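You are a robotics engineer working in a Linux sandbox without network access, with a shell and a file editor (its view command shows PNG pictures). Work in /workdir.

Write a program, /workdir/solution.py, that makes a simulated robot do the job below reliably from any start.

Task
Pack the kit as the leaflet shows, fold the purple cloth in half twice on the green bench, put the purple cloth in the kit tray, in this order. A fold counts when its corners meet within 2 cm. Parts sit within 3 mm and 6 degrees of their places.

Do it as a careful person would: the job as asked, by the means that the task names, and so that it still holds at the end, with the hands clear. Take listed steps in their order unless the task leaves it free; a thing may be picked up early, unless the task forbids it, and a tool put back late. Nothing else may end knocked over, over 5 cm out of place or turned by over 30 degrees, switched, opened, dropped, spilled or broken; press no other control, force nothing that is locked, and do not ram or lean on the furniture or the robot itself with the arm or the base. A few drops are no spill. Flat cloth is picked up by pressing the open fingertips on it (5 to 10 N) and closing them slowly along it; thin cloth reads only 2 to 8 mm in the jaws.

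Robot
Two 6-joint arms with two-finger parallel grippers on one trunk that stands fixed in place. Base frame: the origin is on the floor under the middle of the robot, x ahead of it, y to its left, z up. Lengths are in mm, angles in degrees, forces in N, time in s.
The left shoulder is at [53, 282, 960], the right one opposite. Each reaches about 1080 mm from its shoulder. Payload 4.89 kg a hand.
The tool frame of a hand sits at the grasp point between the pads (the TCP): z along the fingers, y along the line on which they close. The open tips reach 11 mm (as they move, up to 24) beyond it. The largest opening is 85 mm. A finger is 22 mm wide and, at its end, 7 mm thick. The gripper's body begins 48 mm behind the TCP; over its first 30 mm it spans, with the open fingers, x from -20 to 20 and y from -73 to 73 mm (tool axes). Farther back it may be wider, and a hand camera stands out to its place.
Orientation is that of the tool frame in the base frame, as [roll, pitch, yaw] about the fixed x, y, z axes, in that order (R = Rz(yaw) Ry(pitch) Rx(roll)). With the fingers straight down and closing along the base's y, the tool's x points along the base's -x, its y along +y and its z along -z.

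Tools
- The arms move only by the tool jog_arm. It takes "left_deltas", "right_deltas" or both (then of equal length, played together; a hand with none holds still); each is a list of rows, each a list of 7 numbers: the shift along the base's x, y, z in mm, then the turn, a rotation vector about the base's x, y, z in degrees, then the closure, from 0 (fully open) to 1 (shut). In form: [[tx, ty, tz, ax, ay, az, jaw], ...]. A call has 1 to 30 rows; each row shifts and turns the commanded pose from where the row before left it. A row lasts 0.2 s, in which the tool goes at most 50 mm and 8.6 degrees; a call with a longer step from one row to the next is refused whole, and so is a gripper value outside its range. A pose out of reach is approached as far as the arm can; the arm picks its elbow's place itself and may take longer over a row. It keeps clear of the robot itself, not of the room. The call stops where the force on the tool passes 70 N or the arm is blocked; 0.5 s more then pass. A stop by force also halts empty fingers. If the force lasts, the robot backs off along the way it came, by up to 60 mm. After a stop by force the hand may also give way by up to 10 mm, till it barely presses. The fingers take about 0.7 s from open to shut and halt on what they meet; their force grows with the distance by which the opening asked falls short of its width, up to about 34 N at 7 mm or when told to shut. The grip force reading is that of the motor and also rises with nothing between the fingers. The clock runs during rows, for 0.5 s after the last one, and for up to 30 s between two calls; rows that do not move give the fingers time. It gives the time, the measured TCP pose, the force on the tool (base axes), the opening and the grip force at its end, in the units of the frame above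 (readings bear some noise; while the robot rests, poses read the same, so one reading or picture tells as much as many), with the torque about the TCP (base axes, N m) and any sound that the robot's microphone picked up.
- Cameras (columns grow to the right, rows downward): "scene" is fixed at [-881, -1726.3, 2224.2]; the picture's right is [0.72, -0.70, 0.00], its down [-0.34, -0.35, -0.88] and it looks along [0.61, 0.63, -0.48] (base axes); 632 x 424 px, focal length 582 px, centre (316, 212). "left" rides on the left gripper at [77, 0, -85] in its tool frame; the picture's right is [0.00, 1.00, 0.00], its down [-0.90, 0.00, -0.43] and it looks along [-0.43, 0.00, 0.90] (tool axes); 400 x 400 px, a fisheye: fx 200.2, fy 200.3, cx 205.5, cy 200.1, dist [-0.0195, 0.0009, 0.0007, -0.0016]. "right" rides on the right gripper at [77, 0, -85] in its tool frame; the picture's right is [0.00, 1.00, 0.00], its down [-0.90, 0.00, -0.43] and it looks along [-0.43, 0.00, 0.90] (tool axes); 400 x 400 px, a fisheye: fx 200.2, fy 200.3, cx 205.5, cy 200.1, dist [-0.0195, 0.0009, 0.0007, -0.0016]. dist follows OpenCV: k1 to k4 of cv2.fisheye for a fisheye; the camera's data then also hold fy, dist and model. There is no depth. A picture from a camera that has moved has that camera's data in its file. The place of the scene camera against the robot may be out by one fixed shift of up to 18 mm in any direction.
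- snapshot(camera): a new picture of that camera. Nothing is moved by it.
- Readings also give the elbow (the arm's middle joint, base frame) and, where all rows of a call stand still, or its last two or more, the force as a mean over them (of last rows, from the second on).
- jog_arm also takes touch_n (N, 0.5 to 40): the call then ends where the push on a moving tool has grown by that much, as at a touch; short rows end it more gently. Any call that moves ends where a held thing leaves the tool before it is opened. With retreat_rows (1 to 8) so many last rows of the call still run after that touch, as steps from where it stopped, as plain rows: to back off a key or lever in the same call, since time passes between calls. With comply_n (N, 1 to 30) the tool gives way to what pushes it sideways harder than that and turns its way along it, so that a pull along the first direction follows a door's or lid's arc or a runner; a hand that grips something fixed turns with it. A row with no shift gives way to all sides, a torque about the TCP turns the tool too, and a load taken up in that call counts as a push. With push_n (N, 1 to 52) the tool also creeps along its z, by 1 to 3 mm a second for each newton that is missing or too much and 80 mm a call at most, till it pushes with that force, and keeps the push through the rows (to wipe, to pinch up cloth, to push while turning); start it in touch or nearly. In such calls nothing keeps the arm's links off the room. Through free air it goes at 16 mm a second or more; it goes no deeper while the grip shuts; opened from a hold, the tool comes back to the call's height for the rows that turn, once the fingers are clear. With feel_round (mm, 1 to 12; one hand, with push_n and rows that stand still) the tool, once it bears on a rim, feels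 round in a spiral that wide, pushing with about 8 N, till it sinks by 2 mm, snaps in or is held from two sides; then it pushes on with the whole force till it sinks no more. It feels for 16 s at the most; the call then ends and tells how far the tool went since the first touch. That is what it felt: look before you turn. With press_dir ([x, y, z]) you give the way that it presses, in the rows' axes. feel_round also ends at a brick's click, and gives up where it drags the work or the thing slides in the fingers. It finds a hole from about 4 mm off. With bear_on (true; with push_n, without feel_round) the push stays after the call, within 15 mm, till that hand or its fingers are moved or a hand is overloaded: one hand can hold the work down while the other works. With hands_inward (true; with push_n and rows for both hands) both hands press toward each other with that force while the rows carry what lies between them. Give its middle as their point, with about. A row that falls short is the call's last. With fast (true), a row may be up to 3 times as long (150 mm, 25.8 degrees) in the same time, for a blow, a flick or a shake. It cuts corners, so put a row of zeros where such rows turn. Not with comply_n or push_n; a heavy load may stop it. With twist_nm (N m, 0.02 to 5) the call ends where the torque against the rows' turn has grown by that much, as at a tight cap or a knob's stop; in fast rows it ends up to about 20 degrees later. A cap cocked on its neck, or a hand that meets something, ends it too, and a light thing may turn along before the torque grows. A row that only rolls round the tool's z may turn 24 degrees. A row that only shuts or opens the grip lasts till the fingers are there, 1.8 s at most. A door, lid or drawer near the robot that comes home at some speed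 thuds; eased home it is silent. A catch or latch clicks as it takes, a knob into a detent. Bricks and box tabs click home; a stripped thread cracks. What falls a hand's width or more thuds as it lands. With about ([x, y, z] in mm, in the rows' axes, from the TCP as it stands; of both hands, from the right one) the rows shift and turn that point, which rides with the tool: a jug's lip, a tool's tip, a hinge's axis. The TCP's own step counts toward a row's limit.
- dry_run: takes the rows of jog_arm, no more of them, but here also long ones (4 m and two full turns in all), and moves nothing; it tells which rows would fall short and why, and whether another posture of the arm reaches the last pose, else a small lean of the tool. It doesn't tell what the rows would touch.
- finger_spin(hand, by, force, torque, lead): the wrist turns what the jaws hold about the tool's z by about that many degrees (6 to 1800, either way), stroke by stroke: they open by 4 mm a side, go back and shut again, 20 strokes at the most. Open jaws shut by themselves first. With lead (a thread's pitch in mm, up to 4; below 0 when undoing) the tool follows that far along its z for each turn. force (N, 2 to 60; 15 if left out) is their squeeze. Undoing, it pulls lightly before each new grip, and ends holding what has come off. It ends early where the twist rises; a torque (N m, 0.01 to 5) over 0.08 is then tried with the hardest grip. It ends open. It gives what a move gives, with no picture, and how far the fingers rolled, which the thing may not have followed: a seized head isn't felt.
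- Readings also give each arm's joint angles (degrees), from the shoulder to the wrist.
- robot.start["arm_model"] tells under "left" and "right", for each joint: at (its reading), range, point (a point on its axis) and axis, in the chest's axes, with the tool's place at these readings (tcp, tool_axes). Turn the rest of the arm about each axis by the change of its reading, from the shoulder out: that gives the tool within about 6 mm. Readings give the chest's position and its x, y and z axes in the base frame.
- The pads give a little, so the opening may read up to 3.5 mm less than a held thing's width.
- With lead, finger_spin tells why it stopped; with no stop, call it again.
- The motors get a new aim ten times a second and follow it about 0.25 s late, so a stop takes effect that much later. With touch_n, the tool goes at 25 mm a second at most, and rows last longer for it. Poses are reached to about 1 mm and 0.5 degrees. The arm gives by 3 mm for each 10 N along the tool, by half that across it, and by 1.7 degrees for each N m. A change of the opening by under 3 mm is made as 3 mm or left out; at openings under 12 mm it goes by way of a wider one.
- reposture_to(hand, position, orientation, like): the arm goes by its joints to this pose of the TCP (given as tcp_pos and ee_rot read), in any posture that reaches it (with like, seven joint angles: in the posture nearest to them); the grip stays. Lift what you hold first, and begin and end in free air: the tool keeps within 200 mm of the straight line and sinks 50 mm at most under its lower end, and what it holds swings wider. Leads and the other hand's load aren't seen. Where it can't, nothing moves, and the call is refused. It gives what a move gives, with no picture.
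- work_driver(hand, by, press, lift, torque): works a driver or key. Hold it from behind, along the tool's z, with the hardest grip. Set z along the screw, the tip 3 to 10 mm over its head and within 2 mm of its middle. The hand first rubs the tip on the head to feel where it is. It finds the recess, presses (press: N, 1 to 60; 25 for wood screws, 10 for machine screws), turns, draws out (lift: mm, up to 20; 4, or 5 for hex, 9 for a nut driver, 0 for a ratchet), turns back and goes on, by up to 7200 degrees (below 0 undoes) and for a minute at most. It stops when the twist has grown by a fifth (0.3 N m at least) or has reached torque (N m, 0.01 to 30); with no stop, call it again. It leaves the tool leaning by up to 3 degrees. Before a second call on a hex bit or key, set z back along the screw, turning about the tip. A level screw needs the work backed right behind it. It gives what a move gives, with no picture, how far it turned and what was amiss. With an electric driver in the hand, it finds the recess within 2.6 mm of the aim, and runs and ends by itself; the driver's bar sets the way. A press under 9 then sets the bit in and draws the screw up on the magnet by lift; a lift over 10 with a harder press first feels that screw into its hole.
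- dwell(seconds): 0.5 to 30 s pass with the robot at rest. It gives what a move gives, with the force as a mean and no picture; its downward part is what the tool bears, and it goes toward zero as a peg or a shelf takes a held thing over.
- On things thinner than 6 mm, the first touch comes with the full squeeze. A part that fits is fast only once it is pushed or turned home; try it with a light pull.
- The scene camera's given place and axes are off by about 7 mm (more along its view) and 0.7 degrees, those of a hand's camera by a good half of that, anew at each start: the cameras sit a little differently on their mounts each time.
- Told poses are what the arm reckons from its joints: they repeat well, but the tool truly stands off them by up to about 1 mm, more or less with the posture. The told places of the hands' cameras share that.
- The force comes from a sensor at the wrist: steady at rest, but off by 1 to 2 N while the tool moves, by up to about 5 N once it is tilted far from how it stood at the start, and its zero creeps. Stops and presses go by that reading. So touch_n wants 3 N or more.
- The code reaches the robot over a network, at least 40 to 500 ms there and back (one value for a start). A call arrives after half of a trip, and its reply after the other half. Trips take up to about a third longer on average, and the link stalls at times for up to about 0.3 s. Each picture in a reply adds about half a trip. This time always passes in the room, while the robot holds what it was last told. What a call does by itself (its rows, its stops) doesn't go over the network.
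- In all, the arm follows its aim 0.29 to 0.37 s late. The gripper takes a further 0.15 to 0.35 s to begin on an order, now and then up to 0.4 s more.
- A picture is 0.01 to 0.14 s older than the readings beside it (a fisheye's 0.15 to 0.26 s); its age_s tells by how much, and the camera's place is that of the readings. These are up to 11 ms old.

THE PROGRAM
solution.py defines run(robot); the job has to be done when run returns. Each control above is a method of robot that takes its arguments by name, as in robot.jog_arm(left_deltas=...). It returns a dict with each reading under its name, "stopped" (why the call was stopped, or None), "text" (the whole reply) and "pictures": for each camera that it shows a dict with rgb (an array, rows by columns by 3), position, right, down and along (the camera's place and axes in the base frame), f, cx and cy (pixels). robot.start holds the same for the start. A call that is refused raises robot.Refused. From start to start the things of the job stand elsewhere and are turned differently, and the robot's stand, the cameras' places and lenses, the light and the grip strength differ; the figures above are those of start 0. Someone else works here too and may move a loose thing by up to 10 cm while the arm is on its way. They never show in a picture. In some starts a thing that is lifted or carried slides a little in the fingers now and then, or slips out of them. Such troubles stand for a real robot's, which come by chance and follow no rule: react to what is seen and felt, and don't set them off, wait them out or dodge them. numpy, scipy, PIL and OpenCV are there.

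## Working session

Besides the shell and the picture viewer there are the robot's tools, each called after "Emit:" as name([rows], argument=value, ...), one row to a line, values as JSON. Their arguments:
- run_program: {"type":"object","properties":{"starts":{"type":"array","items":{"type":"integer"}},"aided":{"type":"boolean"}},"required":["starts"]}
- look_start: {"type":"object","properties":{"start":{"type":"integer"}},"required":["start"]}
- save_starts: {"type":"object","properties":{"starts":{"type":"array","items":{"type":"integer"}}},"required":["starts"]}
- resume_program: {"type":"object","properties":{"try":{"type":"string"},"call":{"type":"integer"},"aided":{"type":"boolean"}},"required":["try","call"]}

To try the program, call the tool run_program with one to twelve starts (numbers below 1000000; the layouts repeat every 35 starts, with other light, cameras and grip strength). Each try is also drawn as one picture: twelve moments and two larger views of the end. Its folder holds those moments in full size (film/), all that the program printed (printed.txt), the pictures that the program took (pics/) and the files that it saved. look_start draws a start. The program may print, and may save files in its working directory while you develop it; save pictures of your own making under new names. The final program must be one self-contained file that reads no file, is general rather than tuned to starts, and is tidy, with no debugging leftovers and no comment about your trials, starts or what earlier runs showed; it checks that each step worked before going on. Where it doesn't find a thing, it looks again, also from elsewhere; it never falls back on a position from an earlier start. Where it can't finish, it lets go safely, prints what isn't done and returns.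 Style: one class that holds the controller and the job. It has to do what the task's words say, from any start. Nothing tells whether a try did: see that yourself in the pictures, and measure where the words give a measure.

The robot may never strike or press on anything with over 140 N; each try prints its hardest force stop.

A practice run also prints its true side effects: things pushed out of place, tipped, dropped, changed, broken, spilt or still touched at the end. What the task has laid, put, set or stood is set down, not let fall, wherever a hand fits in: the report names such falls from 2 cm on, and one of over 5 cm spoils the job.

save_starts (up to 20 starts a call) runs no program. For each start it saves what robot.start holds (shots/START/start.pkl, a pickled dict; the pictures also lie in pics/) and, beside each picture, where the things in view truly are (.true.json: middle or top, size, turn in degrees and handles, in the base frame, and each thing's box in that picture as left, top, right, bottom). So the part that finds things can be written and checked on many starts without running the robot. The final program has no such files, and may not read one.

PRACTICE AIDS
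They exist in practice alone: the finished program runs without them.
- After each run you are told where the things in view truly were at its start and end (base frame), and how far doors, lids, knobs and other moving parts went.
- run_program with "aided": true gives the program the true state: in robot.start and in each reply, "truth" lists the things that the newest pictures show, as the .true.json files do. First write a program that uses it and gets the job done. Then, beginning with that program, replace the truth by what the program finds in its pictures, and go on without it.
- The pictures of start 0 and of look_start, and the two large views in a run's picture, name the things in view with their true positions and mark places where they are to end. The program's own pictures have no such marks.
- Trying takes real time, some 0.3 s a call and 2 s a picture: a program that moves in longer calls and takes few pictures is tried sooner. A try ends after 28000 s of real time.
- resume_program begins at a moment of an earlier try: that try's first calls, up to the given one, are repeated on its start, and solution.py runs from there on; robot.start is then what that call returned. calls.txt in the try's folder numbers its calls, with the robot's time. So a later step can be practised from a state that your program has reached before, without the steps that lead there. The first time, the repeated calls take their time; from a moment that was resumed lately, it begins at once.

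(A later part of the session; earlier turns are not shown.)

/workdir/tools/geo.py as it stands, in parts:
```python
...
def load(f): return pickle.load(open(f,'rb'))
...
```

```bash
cd /workdir; cat src/p5_kit.py; cat tools/lg.py tools/q.py
```

```text
    # ------------------------------------------------------------------ packing the kit

    def park(self, hand):
        self.rise(hand, CARRY + 30)
        self.go(hand, *PARKED[hand], 85)

    def rise(self, hand, level):
        here = self.pose(hand)[0]
        return here[2] >= level or self.go(hand, at(here, level), step=30)

    def spot_part(self, view, part, radius):
        """The middle of a part's top if it shows within some distance of where it should be."""
        for xy, colour in self.find_tops(view, part.kind, part.foot, part.xy, radius + 20):
            seen = Part(part.kind, colour, xy)
            known = min((other for other in self.parts if other.kind == part.kind),
                        key=lambda other: self.colour_gap(seen, other))
            if known is part and np.linalg.norm(xy - part.xy) < radius:
                return xy
        return None

    def take(self, hand, part, axes, grip):
        """Closes the fingers on a standing part and lifts it; False if it is not there."""
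        def tcp(above=0.0):
            return at(part.xy, part.top + above) - axes @ grip

        opening = 2 * (part.radius + JAW_PLAY)
        self.rise(hand, CARRY + 30)
        self.go(hand, at(tcp(), CARRY + 35), axes, opening + 20)
        xy = self.spot_part(self.look(hand), part, 12)
        if xy is None:
            return False
        part.xy = xy
        self.go(hand, tcp(28), axes, opening, rows=3)
        xy = self.spot_part(self.look(hand), part, 5)
        if xy is None:
            return False
        part.xy = xy
        self.go(hand, tcp(28), axes)
        if not self.go(hand, tcp(), axes, step=5, touch_n=6):
            self.rise(hand, CARRY + 30)
            return False
        self.settle(hand, tcp(), axes)
        self.go(hand, gap=0)
        if abs(self.reading[hand + "_finger_gap"] - 2 * part.radius) > 4:
            self.go(hand, gap=opening)
            self.rise(hand, CARRY + 30)
            return False
        return self.go(hand, tcp(CARRY - part.foot), step=25)

    def holds(self, hand, part):
        return self.reading[hand + "_finger_gap"] > 2 * part.radius - 6

    def insert(self, hand, part, axes, grip):
        """Stands the held part on its peg or in its hole and lets go; False if it is lost on the way."""
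        seat = KINDS[part.kind]["seat"]
        behind = heading(bearing(axes[:, 0]))       # stop short of the rack, so that the part does not hide it
        for distance in (85, 120, 60):
            self.go(hand, at(self.slot_place("tube", part.slot) - distance * behind, CARRY + part.height)
                    - axes @ grip, axes, step=35)
            view = self.look(hand)
            if not self.holds(hand, part):
                return False
            if self.track_tray(view, self.slot_place(part.kind, part.slot)):
                break
            self.find_tray(hand)
        else:
            raise Failure("the rack is not to be made out")
        here, turned = self.pose(hand)
        top = here + turned @ grip
        xy = self.fit_circle(view, part.kind, top, top[2])
        self.dbg = None if xy is None else (xy - top[:2]).round(1)
        if xy is not None:
            grip = turned.T @ (at(xy, top[2]) - here)

        def tcp(foot):
            return at(self.slot_place(part.kind, part.slot), foot + part.height) - axes @ grip

        entry = (PEG_TOP if part.kind == "spool" else RACK_TOP) + 5
        self.play({hand: (tcp(CARRY), axes, None)}, {hand: (tcp(entry), axes, None)}, step=20)
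        self.settle(hand, tcp(entry), axes)
        self.go(hand, tcp(seat - 3), axes, step=3, touch_n=5)
        self.note("down", hand, self.pose(hand)[0] - tcp(seat))
        if self.pose(hand)[0][2] > tcp(seat + 4)[2] and self.holds(hand, part):
            self.go(hand, rows=10, push_n=8, press_dir=[0, 0, -1], feel_round=4)
            self.note("felt", hand, self.pose(hand)[0] - tcp(seat))
        self.release(hand, part)
        return True

    def release(self, hand, part):
        self.go(hand, gap=2 * (part.radius + JAW_PLAY))
        self.go(hand, self.pose(hand)[0] + 55 * UP, step=20)

    def is_seated(self, hand, part):
        """Checks by sight that the part stands in its slot, and notes that."""
        placed = Part(part.kind, part.colour, self.slot_place(part.kind, part.slot), KINDS[part.kind]["seat"])
        xy = self.fit_circle(self.look(hand), part.kind, placed.xy, placed.top)
        self.note("seated", hand, None if xy is None else self.tray_axes @ (xy - placed.xy))
        if xy is not None and np.linalg.norm(xy - placed.xy) < 3.5:
            part.xy, part.foot, part.seated = placed.xy, placed.foot, True
        return part.seated

    def use(self, hand):
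        """Gets the other hand out of the way."""
        if hand != self.busy:
            self.park(self.busy)
            self.busy = hand

    def hand_over(self, part):
        """Stands a part in the tray's empty compartment, where the other hand can take it over."""
        for u, v in ((-40, -40), (0, -50), (-40, -70), (30, -60), (-70, -60)):
            there = Part(part.kind, part.colour, self.on_tray(u, v), TRAY_FLOOR, part.slot)
            plan = self.plan_transfer("right", part, there.xy, there.foot)
            if plan and self.plan_packing("left", there):
                take, put, grip = plan
                self.use("right")
                if not self.take("right", part, take, grip):
                    return False
                self.go("right", at(there.xy, CARRY + part.height) - put @ grip, put, step=35)
                self.go("right", at(there.xy, there.top + 12) - put @ grip, put, step=20)
                held = self.holds("right", part)
                self.go("right", at(there.xy, there.top - 3) - put @ grip, put, step=3, touch_n=5)
                self.release("right", part)
                part.xy, part.foot = there.xy, there.foot
                return held
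        raise Failure(f"no hand can bring a {part.kind} to its place")

    def plan_packing(self, hand, part):
        return self.plan_transfer(hand, part, self.slot_place(part.kind, part.slot), KINDS[part.kind]["seat"])

    def pack_part(self, part):
        for _ in range(6):
            hand, plan = next(((hand, plan) for hand in ("right", "left") if (plan := self.plan_packing(hand, part))),
                              (None, None))
            if plan is None:
                if self.hand_over(part):
                    continue
            else:
                take, put, grip = plan
                self.use(hand)
                if (self.take(hand, part, take, grip) and self.insert(hand, part, put, grip)
                        and self.is_seated(hand, part)):
                    return
            self.use("right")
            self.go("right", gap=85)
            self.find_again(part)
        raise Failure(f"a {part.kind} does not go into its place")

    def pack_kit(self):
        self.calibrate("left")
        self.play({"left": (*PARKED["left"], None), "right": ([700, -220, 1000], attitude(-70, 0), None)},
                  {"right": ([720, -100, 980], attitude(50, 25, 180), None)})
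        self.calibrate("right")
        self.read_leaflet(self.find_parts())
        for kind in KINDS:
            for part in sorted((part for part in self.parts if part.kind == kind),
                               key=lambda part: -self.slot_place(kind, part.slot)[1]):
                self.pack_part(part)
        self.use("left")

import sys,glob,pickle,numpy as np
def I(v): return ' '.join(f'{x:.0f}' for x in np.ravel(v)).replace('-0 ','0 ')
def sp(C): return np.linalg.norm(C[:,None]-C,axis=-1).max()
def logs(r):
    for f in sorted(glob.glob(f'/workdir/runs/{r}_*/log.pkl')): yield f.split('/')[-2].replace('start',''),pickle.load(open(f,'rb'))
def tip(P): return P[0]+24*P[1][:,2]
def dtz(g):
    C=g['C']; M=C-C.mean(0); D=C[:,:2].mean(0)-g['t']['centre'][:2]; D/=np.linalg.norm(D); T=np.array([-D[1],D[0]])
    return f"{sp(C):.0f} D[{I(M[:,:2]@D)}] T[{I(M[:,:2]@T)}] z[{I(C[:,2]-C[:,2].min())}]"
def diffv(L,all_):
    return {k:v for k,v in L['v'].items() if any(o['v'].get(k)!=v for o in all_)}
if __name__=='__main__':
    A=[x for r in sys.argv[2:] for x in logs(r)]
    for n,L in A:
        o=[n,str(diffv(L,[l for _,l in A])).replace("'",'').replace(': ','=')]
        try:
          if sys.argv[1]=='fold':
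            C=L['f1']['C']; o+=['f1',I((C[0]-C[3])[:2]),'|',I((C[1]-C[2])[:2])]
            C=L['flap']['C']; o+=['| flap err',I(L['flap']['seen']-C[[0,3],1].mean())]
            g=L['took']; C=g['C']; o+=['| took',I(C[[0,3]].mean(0)-tip(g['L']))]
            g=L['up']; C=g['C']; o+=['| up',I(C[[0,3]].mean(0)-tip(g['L'])),'ferr',I(g['far']-C[1:3,:2].mean(0))]; far=C[1:3,:2].mean(0)
            g=L['laid']; C=g['C']; t=tip(g['L']); o+=['| laid',I(C[[0,3]].mean(0)-t),'fmov',I(C[1:3,:2].mean(0)-far)]
            for k in ('open','f2'): C=L[k]['C']; o+=['|',k,I(C[[0,3]].mean(0)-t)]
            o+=['| top-bot',I((C[[0,3]].mean(0)-C[1:3].mean(0))[:2]),'03',I(C[0]-C[3]),'12',I(C[1]-C[2]),'=',I(sp(C))]
          else:
            for k in L:
                if k in ('f2','f3') or k.startswith('pat'): o+=[k,dtz(L[k]),'|']
                elif k in ('pinched','down'): o+=[k[:3],I(sp(L[k]['C'])),'|']
        except KeyError as e: o+=['no',str(e)]
        print(*o)
import sys,json,time
for i,a in enumerate(sys.argv[1:]): json.dump(eval(a),open(f'/workdir/tmp/q/{int(time.time())}_{i:02d}.json','w'))
```

```bash
cd /workdir; ls dev | tr '\n' ' '; echo; for f in dev/c*.py; do echo "== $f: $(grep -m2 -E '^\s*#|"""' $f | head -2 | cut -c1-150 | tr '\n' ' ')"; done | head -60; cat mk.sh; ls runs | tail -40 | tr '\n' ' '
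```

```text
base.py c1.py c10.py c11.py c12.py c13.py c14.py c15.py c16.py c17.py c18.py c19.py c2.py c20.py c21.py c22.py c23.py c24.py c25.py c26.py c27.py c28.py c29.py c3.py c30.py c31.py c32.py c33.py c34.py c35.py c36.py c4.py c5.py c6.py c7.py c8.py c9.py cl.py e1.py e2.py f1.py m.py pn.py q.py r.py s.py s1.py t.py u.py v.py w.py x.py y.py z.py 
== dev/c1.py: 
== dev/c10.py: 
== dev/c11.py: 
== dev/c12.py: 
== dev/c13.py: 
== dev/c14.py: 
== dev/c15.py: 
== dev/c16.py: 
== dev/c17.py: 
== dev/c18.py: 
== dev/c19.py: 
== dev/c2.py: 
== dev/c20.py: 
== dev/c21.py: 
== dev/c22.py: 
== dev/c23.py: 
== dev/c24.py: 
== dev/c25.py: 
== dev/c26.py: 
== dev/c27.py: 
== dev/c28.py: 
== dev/c29.py: 
== dev/c3.py:     # tilt, a, s, gap 
== dev/c30.py: 
== dev/c31.py: 
== dev/c32.py: 
== dev/c33.py: 
== dev/c34.py: 
== dev/c35.py: 
== dev/c36.py: 
== dev/c4.py: 
== dev/c5.py:     # psi, a, s, gap 
== dev/c6.py: 
== dev/c7.py: 
== dev/c8.py: 
== dev/c9.py: 
== dev/cl.py: 
cd /workdir; cat dev/m.py dev/w.py dev/q.py dev/r.py dev/s.py dev/u.py dev/v.py dev/x.py dev/y.py dev/z.py dev/$1.py > solution.py; python -m py_compile solution.py; date
051_start31 051_start7 051_start8 051_start9 052_start0 052_start1 052_start12 052_start14 052_start19 052_start2 052_start25 052_start27 052_start31 052_start7 052_start8 052_start9 053_start10 053_start14 053_start16 053_start21 053_start22 053_start25 053_start26 053_start28 053_start3 053_start30 053_start6 053_start8 054_start10 054_start14 054_start16 054_start21 054_start22 054_start25 054_start26 054_start28 054_start3 054_start30 054_start6 054_start8 
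```

```bash
cd /workdir; python tools/lg.py carry 053 054 | cut -c1-260; python - <<'E'
import pickle,glob
L=pickle.load(open(sorted(glob.glob('/workdir/runs/053_*/log.pkl'))[0],'rb'))
print(L['f2']['t']); print({k:v.get('call') for k,v in L.items()})
E
```

```text
054_10 {s=40, g=85, rel=30}
054_14 {s=34, g=85, rel=50} f2 12 D[4 2 -8 1] T[3 -3 1 -1] z[1 0 1 1] | pin 30 | dow 34 | f3 23 D[10 0 -9 -2] T[6 0 1 -6] z[17 0 5 2] | pat0 42 D[14 3 -21 4] T[16 2 -6 -13] z[0 0 3 7] |
054_16 {s=40, g=85, rel=50} f2 13 D[1 2 -5 2] T[5 -7 -2 4] z[3 0 1 2] | pin 54 | dow 57 | f3 43 D[2 -4 -6 8] T[11 0 -10 -1] z[41 0 6 31] | pat0 41 D[5 -3 -9 6] T[15 -2 -24 11] z[0 0 0 0] |
054_21 {s=26, g=70, rel=50} f2 16 D[3 5 -5 -3] T[1 1 7 -9] z[6 0 1 2] | pin 17 | dow 17 | f3 15 D[8 1 -5 -5] T[-2 4 1 -3] z[7 0 2 0] | pat0 23 D[9 -4 -5 0] T[-6 11 6 -12] z[0 0 0 0] |
054_22 {s=22, g=60, rel=30} f2 12 D[5 1 -7 1] T[1 -5 1 2] z[1 0 1 1] | pin 27 | dow 106 | f3 110 D[38 -34 -25 21] T[35 26 -55 -6] z[0 0 0 0] | pat0 114 D[36 -32 -24 21] T[40 27 -57 -10] z[0 0 0 1] |
054_25 {s=34, g=85, rel=30} f2 11 D[2 3 -4 -1] T[-1 1 5 -5] z[2 0 1 0] | pin 30 | dow 30 | f3 28 D[7 -2 -8 3] T[5 0 -2 -3] z[23 4 0 10] | pat0 22 D[9 -3 -9 3] T[6 5 -3 -8] z[10 11 0 8] |
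054_26 {s=22, g=60, rel=50} f2 23 D[3 2 -8 3] T[14 -8 -4 -2] z[0 0 1 1] | pin 22 | dow 26 | f3 22 D[8 -3 -12 6] T[3 -4 2 -2] z[14 0 6 2] | pat0 30 D[10 -6 -16 12] T[9 -6 4 -8] z[0 0 4 0] |
054_28 {s=26, g=70, rel=30} f2 11 D[2 3 -4 -1] T[0 0 5 -5] z[2 0 1 0] | pin 27 | dow 26 | f3 28 D[5 -2 -5 2] T[8 -6 -3 1] z[24 5 0 7] | pat0 24 D[4 0 -5 1] T[14 -9 -6 -0] z[4 0 0 2] |
054_3 {s=26, g=70, rel=50} f2 15 D[6 0 -7 1] T[-1 -1 5 -3] z[0 0 1 0] | pin 27 | dow 27 | f3 28 D[10 -4 -10 4] T[-2 7 0 -4] z[23 0 6 10] | pat0 22 D[11 -8 -8 4] T[0 10 -2 -8] z[0 0 0 0] |
054_30 {s=34, g=85, rel=50} f2 16 D[6 0 -9 3] T[2 -3 2 -2] z[1 0 1 0] | pin 33 | dow 33 | f3 32 D[2 2 -6 2] T[10 -4 -6 1] z[28 2 1 0] | pat0 34 D[-1 4 -6 3] T[19 -5 -13 -1] z[10 0 0 0] |
054_8 {s=26, g=70, rel=30} f2 10 D[3 1 -6 1] T[3 -6 0 4] z[2 0 1 2] | pin 26 | dow 29 | f3 24 D[-3 2 -4 5] T[6 -3 -3 0] z[22 0 7 19] | pat0 13 D[4 -1 -7 4] T[5 -6 0 1] z[0 0 0 2] |Traceback (most recent call last):
  File "<stdin>", line 2, in <module>
IndexError: list index out of range
```

```bash
cd /workdir; python - <<'E'
import pickle,glob
for f in sorted(glob.glob('/workdir/runs/054_*/log.pkl')):
    L=pickle.load(open(f,'rb'))
    print(f,{k:v.get('call') for k,v in L.items()}, L.get('f2',{}).get('E'))
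print(L['f2']['t'])
E
ls runs/054_start8 runs/054_start8/pics | head -70 | tr '\n' ' '; tail -50 runs/054_start8/calls.txt | cut -c1-110 | head -30; for i in 28 29 30 31 32 33 34 35 36; do echo "=== c$i"; wc -l dev/c$i.py; done; grep -l -i "overh\|diag" dev/*.py
```

```text
/workdir/runs/054_start10/log.pkl {'v': None, 'flat': 43} None
/workdir/runs/054_start14/log.pkl {'v': None, 'flat': 49, 'f1': 64, 'flap': 85, 'took': 93, 'up': 96, 'laid': 99, 'open': 102, 'f2': 108, 'pinched': 118, 'down': 123, 'f3': 128, 'pat0': 134} 591.3597328161605
/workdir/runs/054_start16/log.pkl {'v': None, 'flat': 49, 'f1': 64, 'flap': 84, 'took': 92, 'up': 95, 'laid': 98, 'open': 101, 'f2': 107, 'pinched': 117, 'down': 122, 'f3': 127, 'pat0': 133} 592.1903470398713
/workdir/runs/054_start21/log.pkl {'v': None, 'flat': 46, 'f1': 61, 'flap': 82, 'took': 90, 'up': 93, 'laid': 96, 'open': 99, 'f2': 105, 'pinched': 115, 'down': 120, 'f3': 125, 'pat0': 131} 591.9707322893155
/workdir/runs/054_start22/log.pkl {'v': None, 'flat': 47, 'f1': 62, 'flap': 83, 'took': 91, 'up': 94, 'laid': 97, 'open': 100, 'f2': 106, 'pinched': 116, 'down': 121, 'f3': 126, 'pat0': 132} 592.9295760847344
/workdir/runs/054_start25/log.pkl {'v': None, 'flat': 42, 'f1': 57, 'flap': 77, 'took': 85, 'up': 88, 'laid': 91, 'open': 94, 'f2': 100, 'pinched': 110, 'down': 115, 'f3': 120, 'pat0': 126} 641.5283054965893
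/workdir/runs/054_start26/log.pkl {'v': None, 'flat': 46, 'f1': 61, 'flap': 82, 'took': 90, 'up': 93, 'laid': 96, 'open': 99, 'f2': 105, 'pinched': 115, 'down': 120, 'f3': 125, 'pat0': 131} 593.034085728588
/workdir/runs/054_start28/log.pkl {'v': None, 'flat': 43, 'f1': 58, 'flap': 78, 'took': 86, 'up': 89, 'laid': 92, 'open': 95, 'f2': 101, 'pinched': 111, 'down': 116, 'f3': 121, 'pat0': 127} 640.6031016815541
/workdir/runs/054_start3/log.pkl {'v': None, 'flat': 47, 'f1': 62, 'flap': 82, 'took': 90, 'up': 93, 'laid': 96, 'open': 99, 'f2': 105, 'pinched': 115, 'down': 120, 'f3': 125, 'pat0': 131} 591.7594037237757
/workdir/runs/054_start30/log.pkl {'v': None, 'flat': 47, 'f1': 62, 'flap': 83, 'took': 91, 'up': 94, 'laid': 97, 'open': 100, 'f2': 106, 'pinched': 116, 'down': 121, 'f3': 126, 'pat0': 132} 593.1469877932835
/workdir/runs/054_start8/log.pkl {'v': None, 'flat': 45, 'f1': 60, 'flap': 81, 'took': 89, 'up': 92, 'laid': 95, 'open': 98, 'f2': 104, 'pinched': 114, 'down': 119, 'f3': 124, 'pat0': 130} 592.0844466372297
{'name': 'purple cloth', 'centre': [719.0, 333.0, 746.0], 'corners': [[793.0, 275.0, 751.0], [779.0, 398.0, 743.0], [663.0, 401.0, 757.0], [663.0, 266.0, 747.0]], 'top_z': 767.0, 'own_corners': [[784.0, 390.0, 741.0], [775.0, 389.0, 742.0], [777.0, 397.0, 743.0], [779.0, 398.0, 743.0]], 'lies_open': 0.28}
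runs/054_start8: calls.txt film film.png log.pkl pics printed.txt solution.py v001_left_find_tray.pkl v002_left_calibrate.pkl v003_left_calibrate.pkl v004_left_calibrate.pkl v005_left_see_cloth.pkl v006_left_find_edge.pkl v007_left_see_cloth.pkl v008_left_see_cloth.pkl v009_left_see_cloth.pkl v010_left_see_cloth.pkl v011_left_see_cloth.pkl v012_left_hang_over_edge.pkl v013_left_see_flap.pkl v014_left_probe.pkl v015_left_fold_twice.pkl v016_left_probe.pkl v017_left_probe.pkl v018_left_see_cloth.pkl v019_left_find_tray.pkl v020_left_probe.pkl v021_left_probe.pkl v022_left_stow_cloth.pkl v023_left_pat.pkl  runs/054_start8/pics: 000_left.json 000_left.png 000_right.json 000_right.png 000_scene.json 000_scene.png 003_left.json 003_left.png 007_left.json 007_left.png 011_left.json 011_left.png 015_left.json 015_left.png 021_left.json 021_left.png 025_left.json 025_left.png 030_left.json 030_left.png 044_left.json 044_left.png 057_left.json 057_left.png 078_left.json 078_left.png 089_left.json 089_left.png 100_left.json 100_left.png 103_left.json 103_left.png 114_left.json 114_left.png 117_left.json 117_left.png 121_left.json 81 160.0 s snapshot
82 166.9 s jog_arm
83 171.5 s jog_arm
84 172.7 s jog_arm
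85 175.1 s jog_arm
86 176.4 s dwell
87 198.8 s jog_arm
88 200.1 s dwell
89 200.3 s snapshot
90 206.9 s jog_arm
91 208.1 s dwell
92 208.4 s snapshot
93 212.6 s jog_arm
94 213.8 s dwell
95 214.1 s snapshot
96 216.0 s jog_arm
97 217.3 s dwell
98 217.6 s snapshot
99 221.2 s jog_arm
100 225.0 s jog_arm
101 226.8 s jog_arm
102 229.8 s jog_arm
103 231.1 s dwell
104 231.4 s snapshot
105 233.9 s jog_arm
106 235.1 s dwell
107 235.4 s snapshot
108 238.2 s jog_arm
109 239.8 s jog_arm
110 242.6 s jog_arm
=== c28
10 dev/c28.py
=== c29
6 dev/c29.py
=== c30
6 dev/c30.py
=== c31
5 dev/c31.py
=== c32
5 dev/c32.py
=== c33
5 dev/c33.py
=== c34
3 dev/c34.py
=== c35
3 dev/c35.py
=== c36
19 dev/c36.py
dev/base.py
dev/m.py
dev/z.py
```

```bash
cd /workdir; for i in 30 33 36; do echo "=== c$i"; cat dev/c$i.py | cut -c1-220; done
```

```text
=== c30
def run(robot):
    b=B(robot); k=layout(b); W=dict(gs=(48,66),oh=65)
    V2,S={21:({},{}),22:(W,dict(lam=20,rho=45,zr=12)),10:(W,dict(lam=45,rho=45,zr=28)),14:(W,dict(oh=70,bite=22,up=16)),6:({},dict(wd=(22,10,10))),
      25:(dict(gs=(56,66),oh=65),dict(rho=75,zr=22)),1:(dict(zr=45,**W),dict(wd=(18,18,25))),19:(dict(zr=45,**W),dict(wd=(4,20,25)))}[k]
    C=fold1(b,dx=(6,-1.5)); C=fold2s(b,C,**V2)
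    if spread(C)<45: carry(b,C,**S)
=== c33
def run(robot):
    b=B(robot); V=variant(); C=quiet(fold1,b,dx=(6,-1.5)); print('f1',I((C[0]-C[3])[:2]),I((C[1]-C[2])[:2]),end=''); C=quiet(fold2s,b,C); spy(b); prd(b,'f2',unit(C[:,:2].mean(0)-b.t['centre'][:2]))
    for v in V:
        if spread(C)>27: break
        C=gen(b,C,*v)
=== c36
def rows(h,p0,R0,seq):
    out=[]
    for p,R in seq:
        out.append([*map(float,np.array(p)-p0),*map(float,Rot.from_matrix(R@R0.T).as_rotvec(degrees=True)),0.]); p0,R0=np.array(p,float),R
    return out
def run(robot):
    b=B(robot); p0,R0=b.pose(L)
    for E in (592,642):
      for y in (310,380,450):
        for roll in (90,-90):
          out=''
          for T in (60,70,80):
            out+=f' T{T}:'
            for br in (-45,-35,-25,-15,0,20,35):
                R=att(br,T,roll); p=np.array([E-5,y,725])-R[:,2]*24
                r=robot.dry_run(left_deltas=rows(L,p0,R0,[([E-20,y,880],att(br,20,roll*.7)),(p-R[:,2]*45+[0,0,60],R),(p-R[:,2]*45,R),(p,R)]))
                t=r['text']; out+='b' if 'body' in t else 'x' if 'short' in t and 'short by' in t else '.'
          print(E,y,roll,out)
    print(t[:300])
```

```bash
cd /workdir; cat dev/z.py | cut -c1-240; grep -n "def \|^#" dev/y.py dev/x.py | cut -c1-200; for r in 047 046 045 044; do ls -d runs/${r}_* | head -3; done; cat runs/04[0-9]_*/printed.txt | grep -E "^(592|642) " | head -14
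```

```text
import os,json
def variant():
    for f in sorted(os.listdir('/workdir/tmp/q')):
        try: os.rename('/workdir/tmp/q/'+f,'/workdir/tmp/qd/'+f)
        except OSError as e: print(e); continue
        return json.load(open('/workdir/tmp/qd/'+f))
def prd(b,tag,D):
    C=corners(b,'left',tag); M=C-C.mean(0); T=np.array([-D[1],D[0]]); z=I(C[:,2]-741)
    print('  ',tag,spread(C),'D',I(M[:,:2]@D),'T',I(M[:,:2]@T),*(['z',z] if max(z)>5 or min(z)<-2 else []),b.t['lies_open']); return C
def straddle(b,C,s,g=85,f=8,lean=0,rel='press',n=12):
    mid=np.array(b.t['centre'][:2]); k=C[:,:2].mean(0); D=unit(k-mid); p=k-D*s; A=att(ang(D),0,0); print('   straddle',s,g,f,lean,rel); prd(b,'was',D)
    b.pinch({L:p},{L:A},g,f,n=n,z=746); print('   gap',b.last['left_finger_gap'],end=''); prd(b,'got',D); b.snap('right','got')
    Lh=184-s; A2=att(ang(D),-lean,0)
    b.tips([{L:(P3(p-D*15,790),A)},{L:(P3(p-D*Lh*.8,765+Lh),A2)}],step=12); C=prd(b,'hang',D); b.snap('right','hang')
    b.tips([{L:(P3(p-D*Lh*.8,745+Lh-15),A2)},{L:(P3(p-D*Lh*.45,745+Lh*.62),A2)},{L:(P3(p-D*5,775),A)},{L:(P3(p+D*10,752),A)}],step=10); b.snap('right','down')
    if rel=='press':
        b.move([{L:(None,None,None),'n':5}],push_n=4,press_dir=[0,0,-1]); b.move([{L:(None,None,g),'n':10}],push_n=4,press_dir=[0,0,-1])
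    else: b.move([{L:(None,None,50),'n':6}])
    q=b.pose(L)[0]; b.move([{L:(q+[0,0,45],None,None)},{L:(P3(mid+[30,0],880),att(0,0,0),85)}],step=20); return prd(b,'f3',D)
def gen(b,C,u,v,th,g,f=8,rel='press',drag=10):
    """u,v: inward from the four-corner point along x and y; th: closing direction, 0 = along x, 90 = along y, 45 = along the diagonal"""
    mid=np.array(b.t['centre'][:2]); K=np.array(b.t['corners'])[:,:2]; k=C[:,:2].mean(0); D=unit(k-mid)
    ex=rz(45)[:2,:2]@D; ey=rz(-45)[:2,:2]@D
    p=k-ex*u-ey*v; c=ex*np.cos(np.radians(th))+ey*np.sin(np.radians(th)); a=(ang(c)-90+135)%180-135; A=att(a,0,0); print('  GEN',u,v,th,g,f,rel,drag,end=''); 
    b.pinch({L:p},{L:A},g,f,n=max(6,g//7),z=748); print(' gap',b.last['left_finger_gap']); prd(b,'got',D); b.snap('right','got')
    r=np.linalg.norm(mid-p); W=unit(mid-p+1e-3)*min(1,r/30); Lh=r+80
    b.tips([{L:(P3(p+W*15,790),A)},{L:(P3(p+W*Lh*.8,765+Lh),A)}],step=12); C=prd(b,'hang',D); b.snap('right','hang')
    b.tips([{L:(P3(p+W*Lh*.8,745+Lh-15),A)},{L:(P3(p+W*Lh*.45,745+Lh*.62),A)},{L:(P3(p+W*5,775),A)},{L:(P3(p-W*drag,754),A)}],step=10); b.snap('right','down')
    if rel=='press':
        b.move([{L:(None,None,None),'n':5}],push_n=5,press_dir=[0,0,-1]); b.move([{L:(None,None,g),'n':10}],push_n=5,press_dir=[0,0,-1])
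    else: b.move([{L:(None,None,40),'n':6}])
    q=b.pose(L)[0]; b.move([{L:(q+[0,0,45],None,None)},{L:(P3(mid+[30,0],880),att(0,0,0),85)}],step=20); return prd(b,'f3',D)
def spy(b):
    m=b.t['centre']; b.move([{'right':([m[0]-190,m[1]-200,860],att(50,65,0),None)}])
def gen(b,C,u,v,th,g,f=8,rel=30,over=15,hz=35,zl=8):
    mid=np.array(b.t['centre'][:2]); k=C[:,:2].mean(0); D=unit(k-mid)
    ex=rz(45)[:2,:2]@D; ey=rz(-45)[:2,:2]@D
    p=k-ex*u-ey*v; c=ex*np.cos(np.radians(th))+ey*np.sin(np.radians(th)); a=(ang(c)-90+135)%180-135; A=att(a,0,0); print('  GEN',u,v,th,g,f,rel,over,hz,zl,end=''); 
    b.pinch({L:p},{L:A},g,f,n=max(6,g//7),z=748); print(' gap',b.last['left_finger_gap'],end=''); print(' got',spread(corners(b,L,'got')),end='')
    r=np.linalg.norm(mid-p); W=unit(mid-p+1e-3); Lh=r+80
    b.tips([{L:(P3(p+W*15,790),A)},{L:(P3(p+W*Lh*.6,765+Lh),A)}],step=12); C=prd(b,'hang',D); b.snap('right','hang')
    if u>90: seq=[(Lh*.9,Lh+10),(Lh*.6,Lh-40),(Lh*.2,Lh*.45),(-15,25),(-over,zl)]; o=-W
    else: seq=[(Lh*.6,Lh-35),(Lh*.3,Lh*.55),(-over,hz),(0,zl)]
    b.tips([{L:(P3(p+W*x,741+z),A)} for x,z in seq],step=10); b.snap('right','down'); prd(b,'down',D)
    if rel=='press':
        b.move([{L:(None,None,None),'n':5}],push_n=3,press_dir=[0,0,-1]); b.move([{L:(None,None,g),'n':10}],push_n=3,press_dir=[0,0,-1])
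    else: b.move([{L:(None,None,rel),'n':6}])
    q=b.pose(L)[0]; b.move([{L:(q+[0,0,45],None,None)},{L:(P3(mid+[30,0],880),att(0,0,0),85)}],step=20); return prd(b,'f3',D)
def fold2s(b,C,oh=65,bite=26,sq=12,wd=(10,24,6),short=14,gs=(48,66),dy=22):
    E,wall=edge(b); zr=45 if side_y(b)-40-wall<90 else 20
    C=over(b,C,oh); k=(C[0]+C[3])/2; zt=min(k[2]+11,688); ys,C=side(b,k[1],k[1]-132,zt,bite,gs=gs)
    flip(b,C,ys,zt,[1,2],zr,sq,wd,short,lambda C:dict.fromkeys(H,(C[1:3,0].mean()-short,C[1:3,1].mean()-dy-ys['left']))); return prc(b,'f2',X,Y)
import builtins
def quiet(f,*a,**k):
    global print
    print=lambda *a,**k:builtins.print(*a,**k) if any('STOP' in str(x) or 'REACH' in str(x) for x in a) else None
    try: return f(*a,**k)
    finally: print=builtins.print
def fold2m(b,C,oh=65,bite=26,sq=12,wd=(10,24,6),short=14,gs=(66,48),dy=22,zr=None):
    E,wall=edge(b); zr=zr or (45 if side_y(b)-40-wall<90 else 16)
    p=C[:,:2].mean(0); d=unit((C[0]+C[3]-C[1]-C[2])[:2]); n=np.array([d[1],-d[0]]); m=p-n*62; yc=side_y(b)
    slide(b,m,ang(n),[[E+135,wall+160],[E+135,wall+150],[E+135,yc]],-90,g=80); C=corners(b,L,'spun')
    far,near=(C[0]+C[3])[:2]/2,(C[1]+C[2])[:2]/2; n=unit(far-near); d=np.array([-n[1],n[0]]); m=near+n*(oh+25)+d*66
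    slide(b,m,ang(n),[E+25,yc],0,g=80); C=corners(b,L,'over')
    k=(C[1]+C[2])/2; zt=min(k[2]+11,688); ys,C=side(b,k[1]+132,k[1],zt,bite,gs=gs)
    flip(b,C,ys,zt,[0,3],zr,sq,wd,short,lambda C:dict.fromkeys(H,(C[[0,3],0].mean()-short,C[[0,3],1].mean()+dy-ys['right']))); return corners(b,L,'f2')
def totray(b,C,s=20,g=70,f=8,rel=30,zl=6,over=5):
    mid=np.array(b.t['centre'][:2]); k=C[:,:2].mean(0); D=unit(k-mid); p=k-D*s; A=att(ang(D),0,0); print('  TRAY',s,g,f,rel,zl,over,end='')
    b.pinch({L:p},{L:A},g,f,n=max(6,g//7),z=748); print(' gap',b.last['left_finger_gap'],end='')
    b.tips([{L:(P3(p-D*15,790),A)},{L:(P3(p-D*90,920),A)},{L:(P3(p-D*90,990),A)}],step=14); prd(b,'hang',D)
    t=b.truth('kit tray',b.snap('scene','s'),key='top'); yaw=(t['yaw']+180)%180-90; c=np.array(t['top'][:2]); R=rz(yaw)[:2,:2]
    D=R@unit(np.sign(D)); A=att(ang(D),0,0); q=c+R@[-3,-15*np.sign(D[1])]+D*(92-s)
    b.move([{'right':([600,-250,950],None,None)}])
    b.tips([{L:(P3(q-D*95,990),A)}],step=25)
    b.tips([{L:(P3(q-D*x,746+z),A)} for x,z in ((95,160),(92,119),(46,85),(-over,25),(0,zl))],step=10); prd(b,'down',D)
    b.move([{L:(None,None,rel),'n':6}])
    q=b.pose(L)[0]; b.move([{L:(q+[0,0,60],None,None)},{L:(P3(c+[30,0],890),att(0,0,0),85)}],step=20); C=prd(b,'f3',D); K=(np.array(b.t['corners'])[:,:2]-c)@R
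    print('   in tray',I((np.array(b.t['centre'][:2])-c)@R),I((C[:,:2].mean(0)-c)@R),'x',I([K[:,0].min(),K[:,0].max()]),b.t['top_z'])
def lip(b,C,oh=28,s=60,way=1,drag=28,T=78,g=64,lean=22):
    E,wall=edge(b); K=np.array(b.t['corners'])[:,:2]; x0=np.sort(K[:,0])[:2].mean(); k=C[:,:2].mean(0); print('  LIP',oh,s,way,drag,T,g,'len',I(k[0]-x0),end='')
    m=np.array([x0+72,k[1]-66]); slide(b,m,0,m+[E-oh-x0,0],0,g=76); C=corners(b,L,'edge'); y=C[:,1].mean()-s; print(' edge',spread(C),I(C[:,0].mean()-E),end='')
    b.move([{'right':([560,-50,950],att(60,20,-90),None)},{'right':([E-60,y-200,830],att(70,65,-180),None)}])
    R=att(0,T,90)
    def w(x,z,gap): return {L:(np.array([E+x,y,z])-R[:,2]*24,R,gap)}
    b.move([{L:([E-20,y,860],att(0,20,60),g)},{L:([E-90,y,790],R,None)},w(-45,742,g)],step=30)
    b.move([w(-3,742,g)],step=10); b.r.dwell(seconds=.5); b.snap('right','lip'); b.snap(L,'lip')
    b.move([{**w(-3,742,0),'n':8},{'n':3}]); print(' gap',b.last['left_finger_gap'],I(b.last['left_contact_force']),end=''); b.snap('right','got'); print(' got',spread(corners(b,L,'got')))
    b.move([tip([E+8,y,775],att(0,55,90)),tip([E+55,y,835],att(0,20,90)),tip([E+90,y,880],att(0,0,90)),tip([E+90,y,935],att(0,0,90))],step=14); b.r.dwell(seconds=1); b.snap('right','hang3')
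    C=corners(b,L,'hang3'); M=C-C.mean(0); print('   hang',spread(C),'x',I(M[:,0]),'y',I(M[:,1]),'z',I(M[:,2]),'at',I(C.mean(0)-[E+90,y,935]))
    b.move([{'right':([560,-200,950],att(60,20,-180),85)}])
    t=b.truth('kit tray',b.snap('scene','s'),key='top'); yaw=(t['yaw']+180)%180-90; c=np.array(t['top'][:2]); R=rz(yaw)[:2,:2]; Lh=132-oh+3
    def w(u,z,l): return tip(P3(c+R@[s-64,way*(u+53)],745+z),att(yaw-90*way,l,90*way))
    u=-Lh-drag
    b.move([w(u,190,5)],step=25); b.r.dwell(seconds=1)
    b.move([w(u,Lh+4,10),w(u+58,Lh-20,15),w(-20,32,lean),w(0,10,lean)],step=11); prc(b,'laid3',X,Y)
    b.move([{L:(None,None,24),'n':3}]); q=b.pose(L)[0]
    b.move([{L:(q+P3(R@[0,14*way],25),None,None)},{L:(q+P3(R@[0,18*way],60),None,None)}],step=8)
    b.move([{L:(P3(c+[30,0],890),att(0,0,0),85)}]); C=prc(b,'f3',X,Y); K=(np.array(b.t['corners'])[:,:2]-c)@R
    print('   in tray',I((np.array(b.t['centre'][:2])-c)@R),I((C[:,:2].mean(0)-c)@R),'x',I([K[:,0].min(),K[:,0].max()]),b.t['top_z'])
def lip(b,C,oh=28,s=60,way=1,drag=28,side=15,br=20,T=60,g=64,lean=22):
    E,wall=edge(b); K=np.array(b.t['corners'])[:,:2]; x0=np.sort(K[:,0])[:2].mean(); k=C[:,:2].mean(0); print('  LIP',oh,s,way,drag,side,br,T,g,'len',I(k[0]-x0),end='')
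    m=np.array([x0+72,k[1]-66]); slide(b,m,0,m+[E-oh-x0,0],0,g=76); C=corners(b,L,'edge'); y=C[:,1].mean()-s; print(' edge',spread(C),I(C[:,0].mean()-E),end='')
    b.move([{'right':([560,-50,950],att(60,20,-90),None)},{'right':([E-20,y-330,860],att(80,65,-180),None)}])
    R=att(br,T,90); x=-3-11*abs(np.sin(np.radians(br)))
    def w(back,gap): return {L:(np.array([E+x,y,742])-R[:,2]*24-R[:,2]*[1,1,.3]*back,R,gap)}
    b.move([{L:([E-20,y,860],att(br,20,60),g)},{L:(w(45,g)[L][0]+[0,0,50],R,None)},w(45,g)],step=30)
    b.move([w(0,g)],step=10); b.r.dwell(seconds=.5); b.snap('right','lip'); b.snap(L,'lip')
    b.move([{**w(0,0),'n':8},{'n':3}]); print(' gap',b.last['left_finger_gap'],I(b.last['left_contact_force']),end=''); b.snap('right','got'); print(' got',spread(corners(b,L,'got')))
    V=about([1,0,0],side)@att(0,0,90)
    b.move([tip([E+8,y,775],ry(-45)@V),tip([E+55,y,835],ry(-20)@V),tip([E+90,y,880],V),tip([E+90,y,935],V)],step=14); b.r.dwell(seconds=1); b.snap('right','hang3')
    C=corners(b,L,'hang3'); M=C-C.mean(0); print('   hang',spread(C),'x',I(M[:,0]),'y',I(M[:,1]),'z',I(M[:,2]),'at',I(C.mean(0)-[E+90,y,935]))
    b.move([{'right':([560,-200,950],att(60,20,-180),85)}])
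    t=b.truth('kit tray',b.snap('scene','s'),key='top'); yaw=(t['yaw']+180)%180-90; c=np.array(t['top'][:2]); R=rz(yaw)[:2,:2]; Lh=132-oh+3
    def w(u,z,l): return tip(P3(c+R@[64-s,way*(u+53)],745+z),rz(yaw-90)@ry(-way*l)@V)
    u=-Lh-drag
    b.move([w(u,190,5)],step=25); b.r.dwell(seconds=1)
    b.move([w(u,Lh+4,10),w(u+58,Lh-20,15),w(-20,32,lean),w(0,10,lean)],step=11); prc(b,'laid3',X,Y)
    b.move([{L:(None,None,24),'n':3}]); q=b.pose(L)[0]
    b.move([{L:(q+P3(R@[0,14*way],25),None,None)},{L:(q+P3(R@[0,18*way],60),None,None)}],step=8)
    b.move([{L:(P3(c+[30,0],890),att(0,0,0),85)}]); C=prc(b,'f3',X,Y); K=(np.array(b.t['corners'])[:,:2]-c)@R
    print('   in tray',I((np.array(b.t['centre'][:2])-c)@R),I((C[:,:2].mean(0)-c)@R),'x',I([K[:,0].min(),K[:,0].max()]),b.t['top_z'])
dev/y.py:2:def side(b,yl,yr,zt,bite,br=52,lean=80,gs=(48,48),r0=14,unwind=(-60,60)):
dev/y.py:5:    def w(back,dy,shut=0): return {h:(np.array([E+6-(G[h]-48)*.5/.79,ys[h]-SG[h]*dy,zt])-A[h][:,2]*(24+back),A[h],0 if shut else G[h]) for h in H}
dev/y.py:11:def fold2s(b,C,oh=61,bite=26,zr=20,sq=12,wd=(10,24,6),short=12,gs=(48,48)):
dev/y.py:14:def carry(b,C,oh=66,bite=18,up=13,lam=30,rho=55,zr=18,br=52,drag=12,wd=(10,24,10),g=54,tx=0):
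dev/y.py:22:    def w(back,dy,gap): return {R_:(np.array([E+6-(g-48)*.63,y-dy,zt])-A[:,2]*(24+back),A,gap)}
dev/y.py:28:    def rt(p,A): return {R_:tip(p,A)[L]}
dev/y.py:29:    def u(x,z,roll,lean,bb=br): return rt([x,y,z],hatt(R_,bb,lean,roll))
dev/y.py:32:    def v(s,z,roll,lean): return rt(P3(q+D*s,745+z),hatt(R_,bb,lean,roll))
dev/x.py:2:def side(b,yl,yr,zt,bite,br=52,lean=80,g=48,r0=14,unwind=(-60,60)):
dev/x.py:5:    def w(back,dy,gap): return {h:(np.array([x,ys[h]-SG[h]*dy,zt])-A[h][:,2]*(24+back),A[h],gap) for h in H}
dev/x.py:11:def flip(b,C,ys,zt,fi,zr,sq,wd,short,ydes,rl=255,rr=260,br=52,lean=80,r0=14,bl=75):
dev/x.py:13:    def w(x,z,roll,u,sq=0):
dev/x.py:19:    def v(x,*a): return {h:w(e[h][0]+x,*a)[h] for h in H}
dev/x.py:24:def fold2s(b,C,oh=61,bite=26,zr=20,sq=12,wd=(10,24,6),short=14):
dev/x.py:27:def fold1s(b,oh=61,bite=26,zr=20,sq=12,wd=(10,24,6),short=17,dy=0):
dev/x.py:34:def scoop(b,C,way,g,s,out=3,f=8,rel='press'):
dev/x.py:46:def spy(b):
runs/047_start0
runs/047_start10
runs/047_start14
runs/046_start0
runs/046_start1
runs/046_start10
runs/045_start0
runs/045_start1
runs/045_start10
runs/044_start21
592 310 90  T60:..bb... T70:bbbbx.. T80:bbbbxx.
592 310 -90  T60:..bb... T70:bbbbx.. T80:bbbxxx.
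592 380 90  T60:..bbb.. T70:.bbbxx. T80:.bbbxx.
592 380 -90  T60:x.bbb.. T70:xbbbxx. T80:xbbbxx.
592 450 90  T60:..bbb.. T70:..bbbx. T80:.bbbbxx
592 450 -90  T60:x.bbb.. T70:xxbbbx. T80:xxbbbxx
642 310 90  T60:....... T70:....x.. T80:..xxx..
642 310 -90  T60:....... T70:....x.. T80:..xxx..
642 380 90  T60:....... T70:....x.. T80:...xxx.
642 380 -90  T60:....... T70:....x.. T80:x..xxx.
642 450 90  T60:....... T70:....x.. T80:...xxx.
642 450 -90  T60:x...... T70:x...x.. T80:x..xxx.
```

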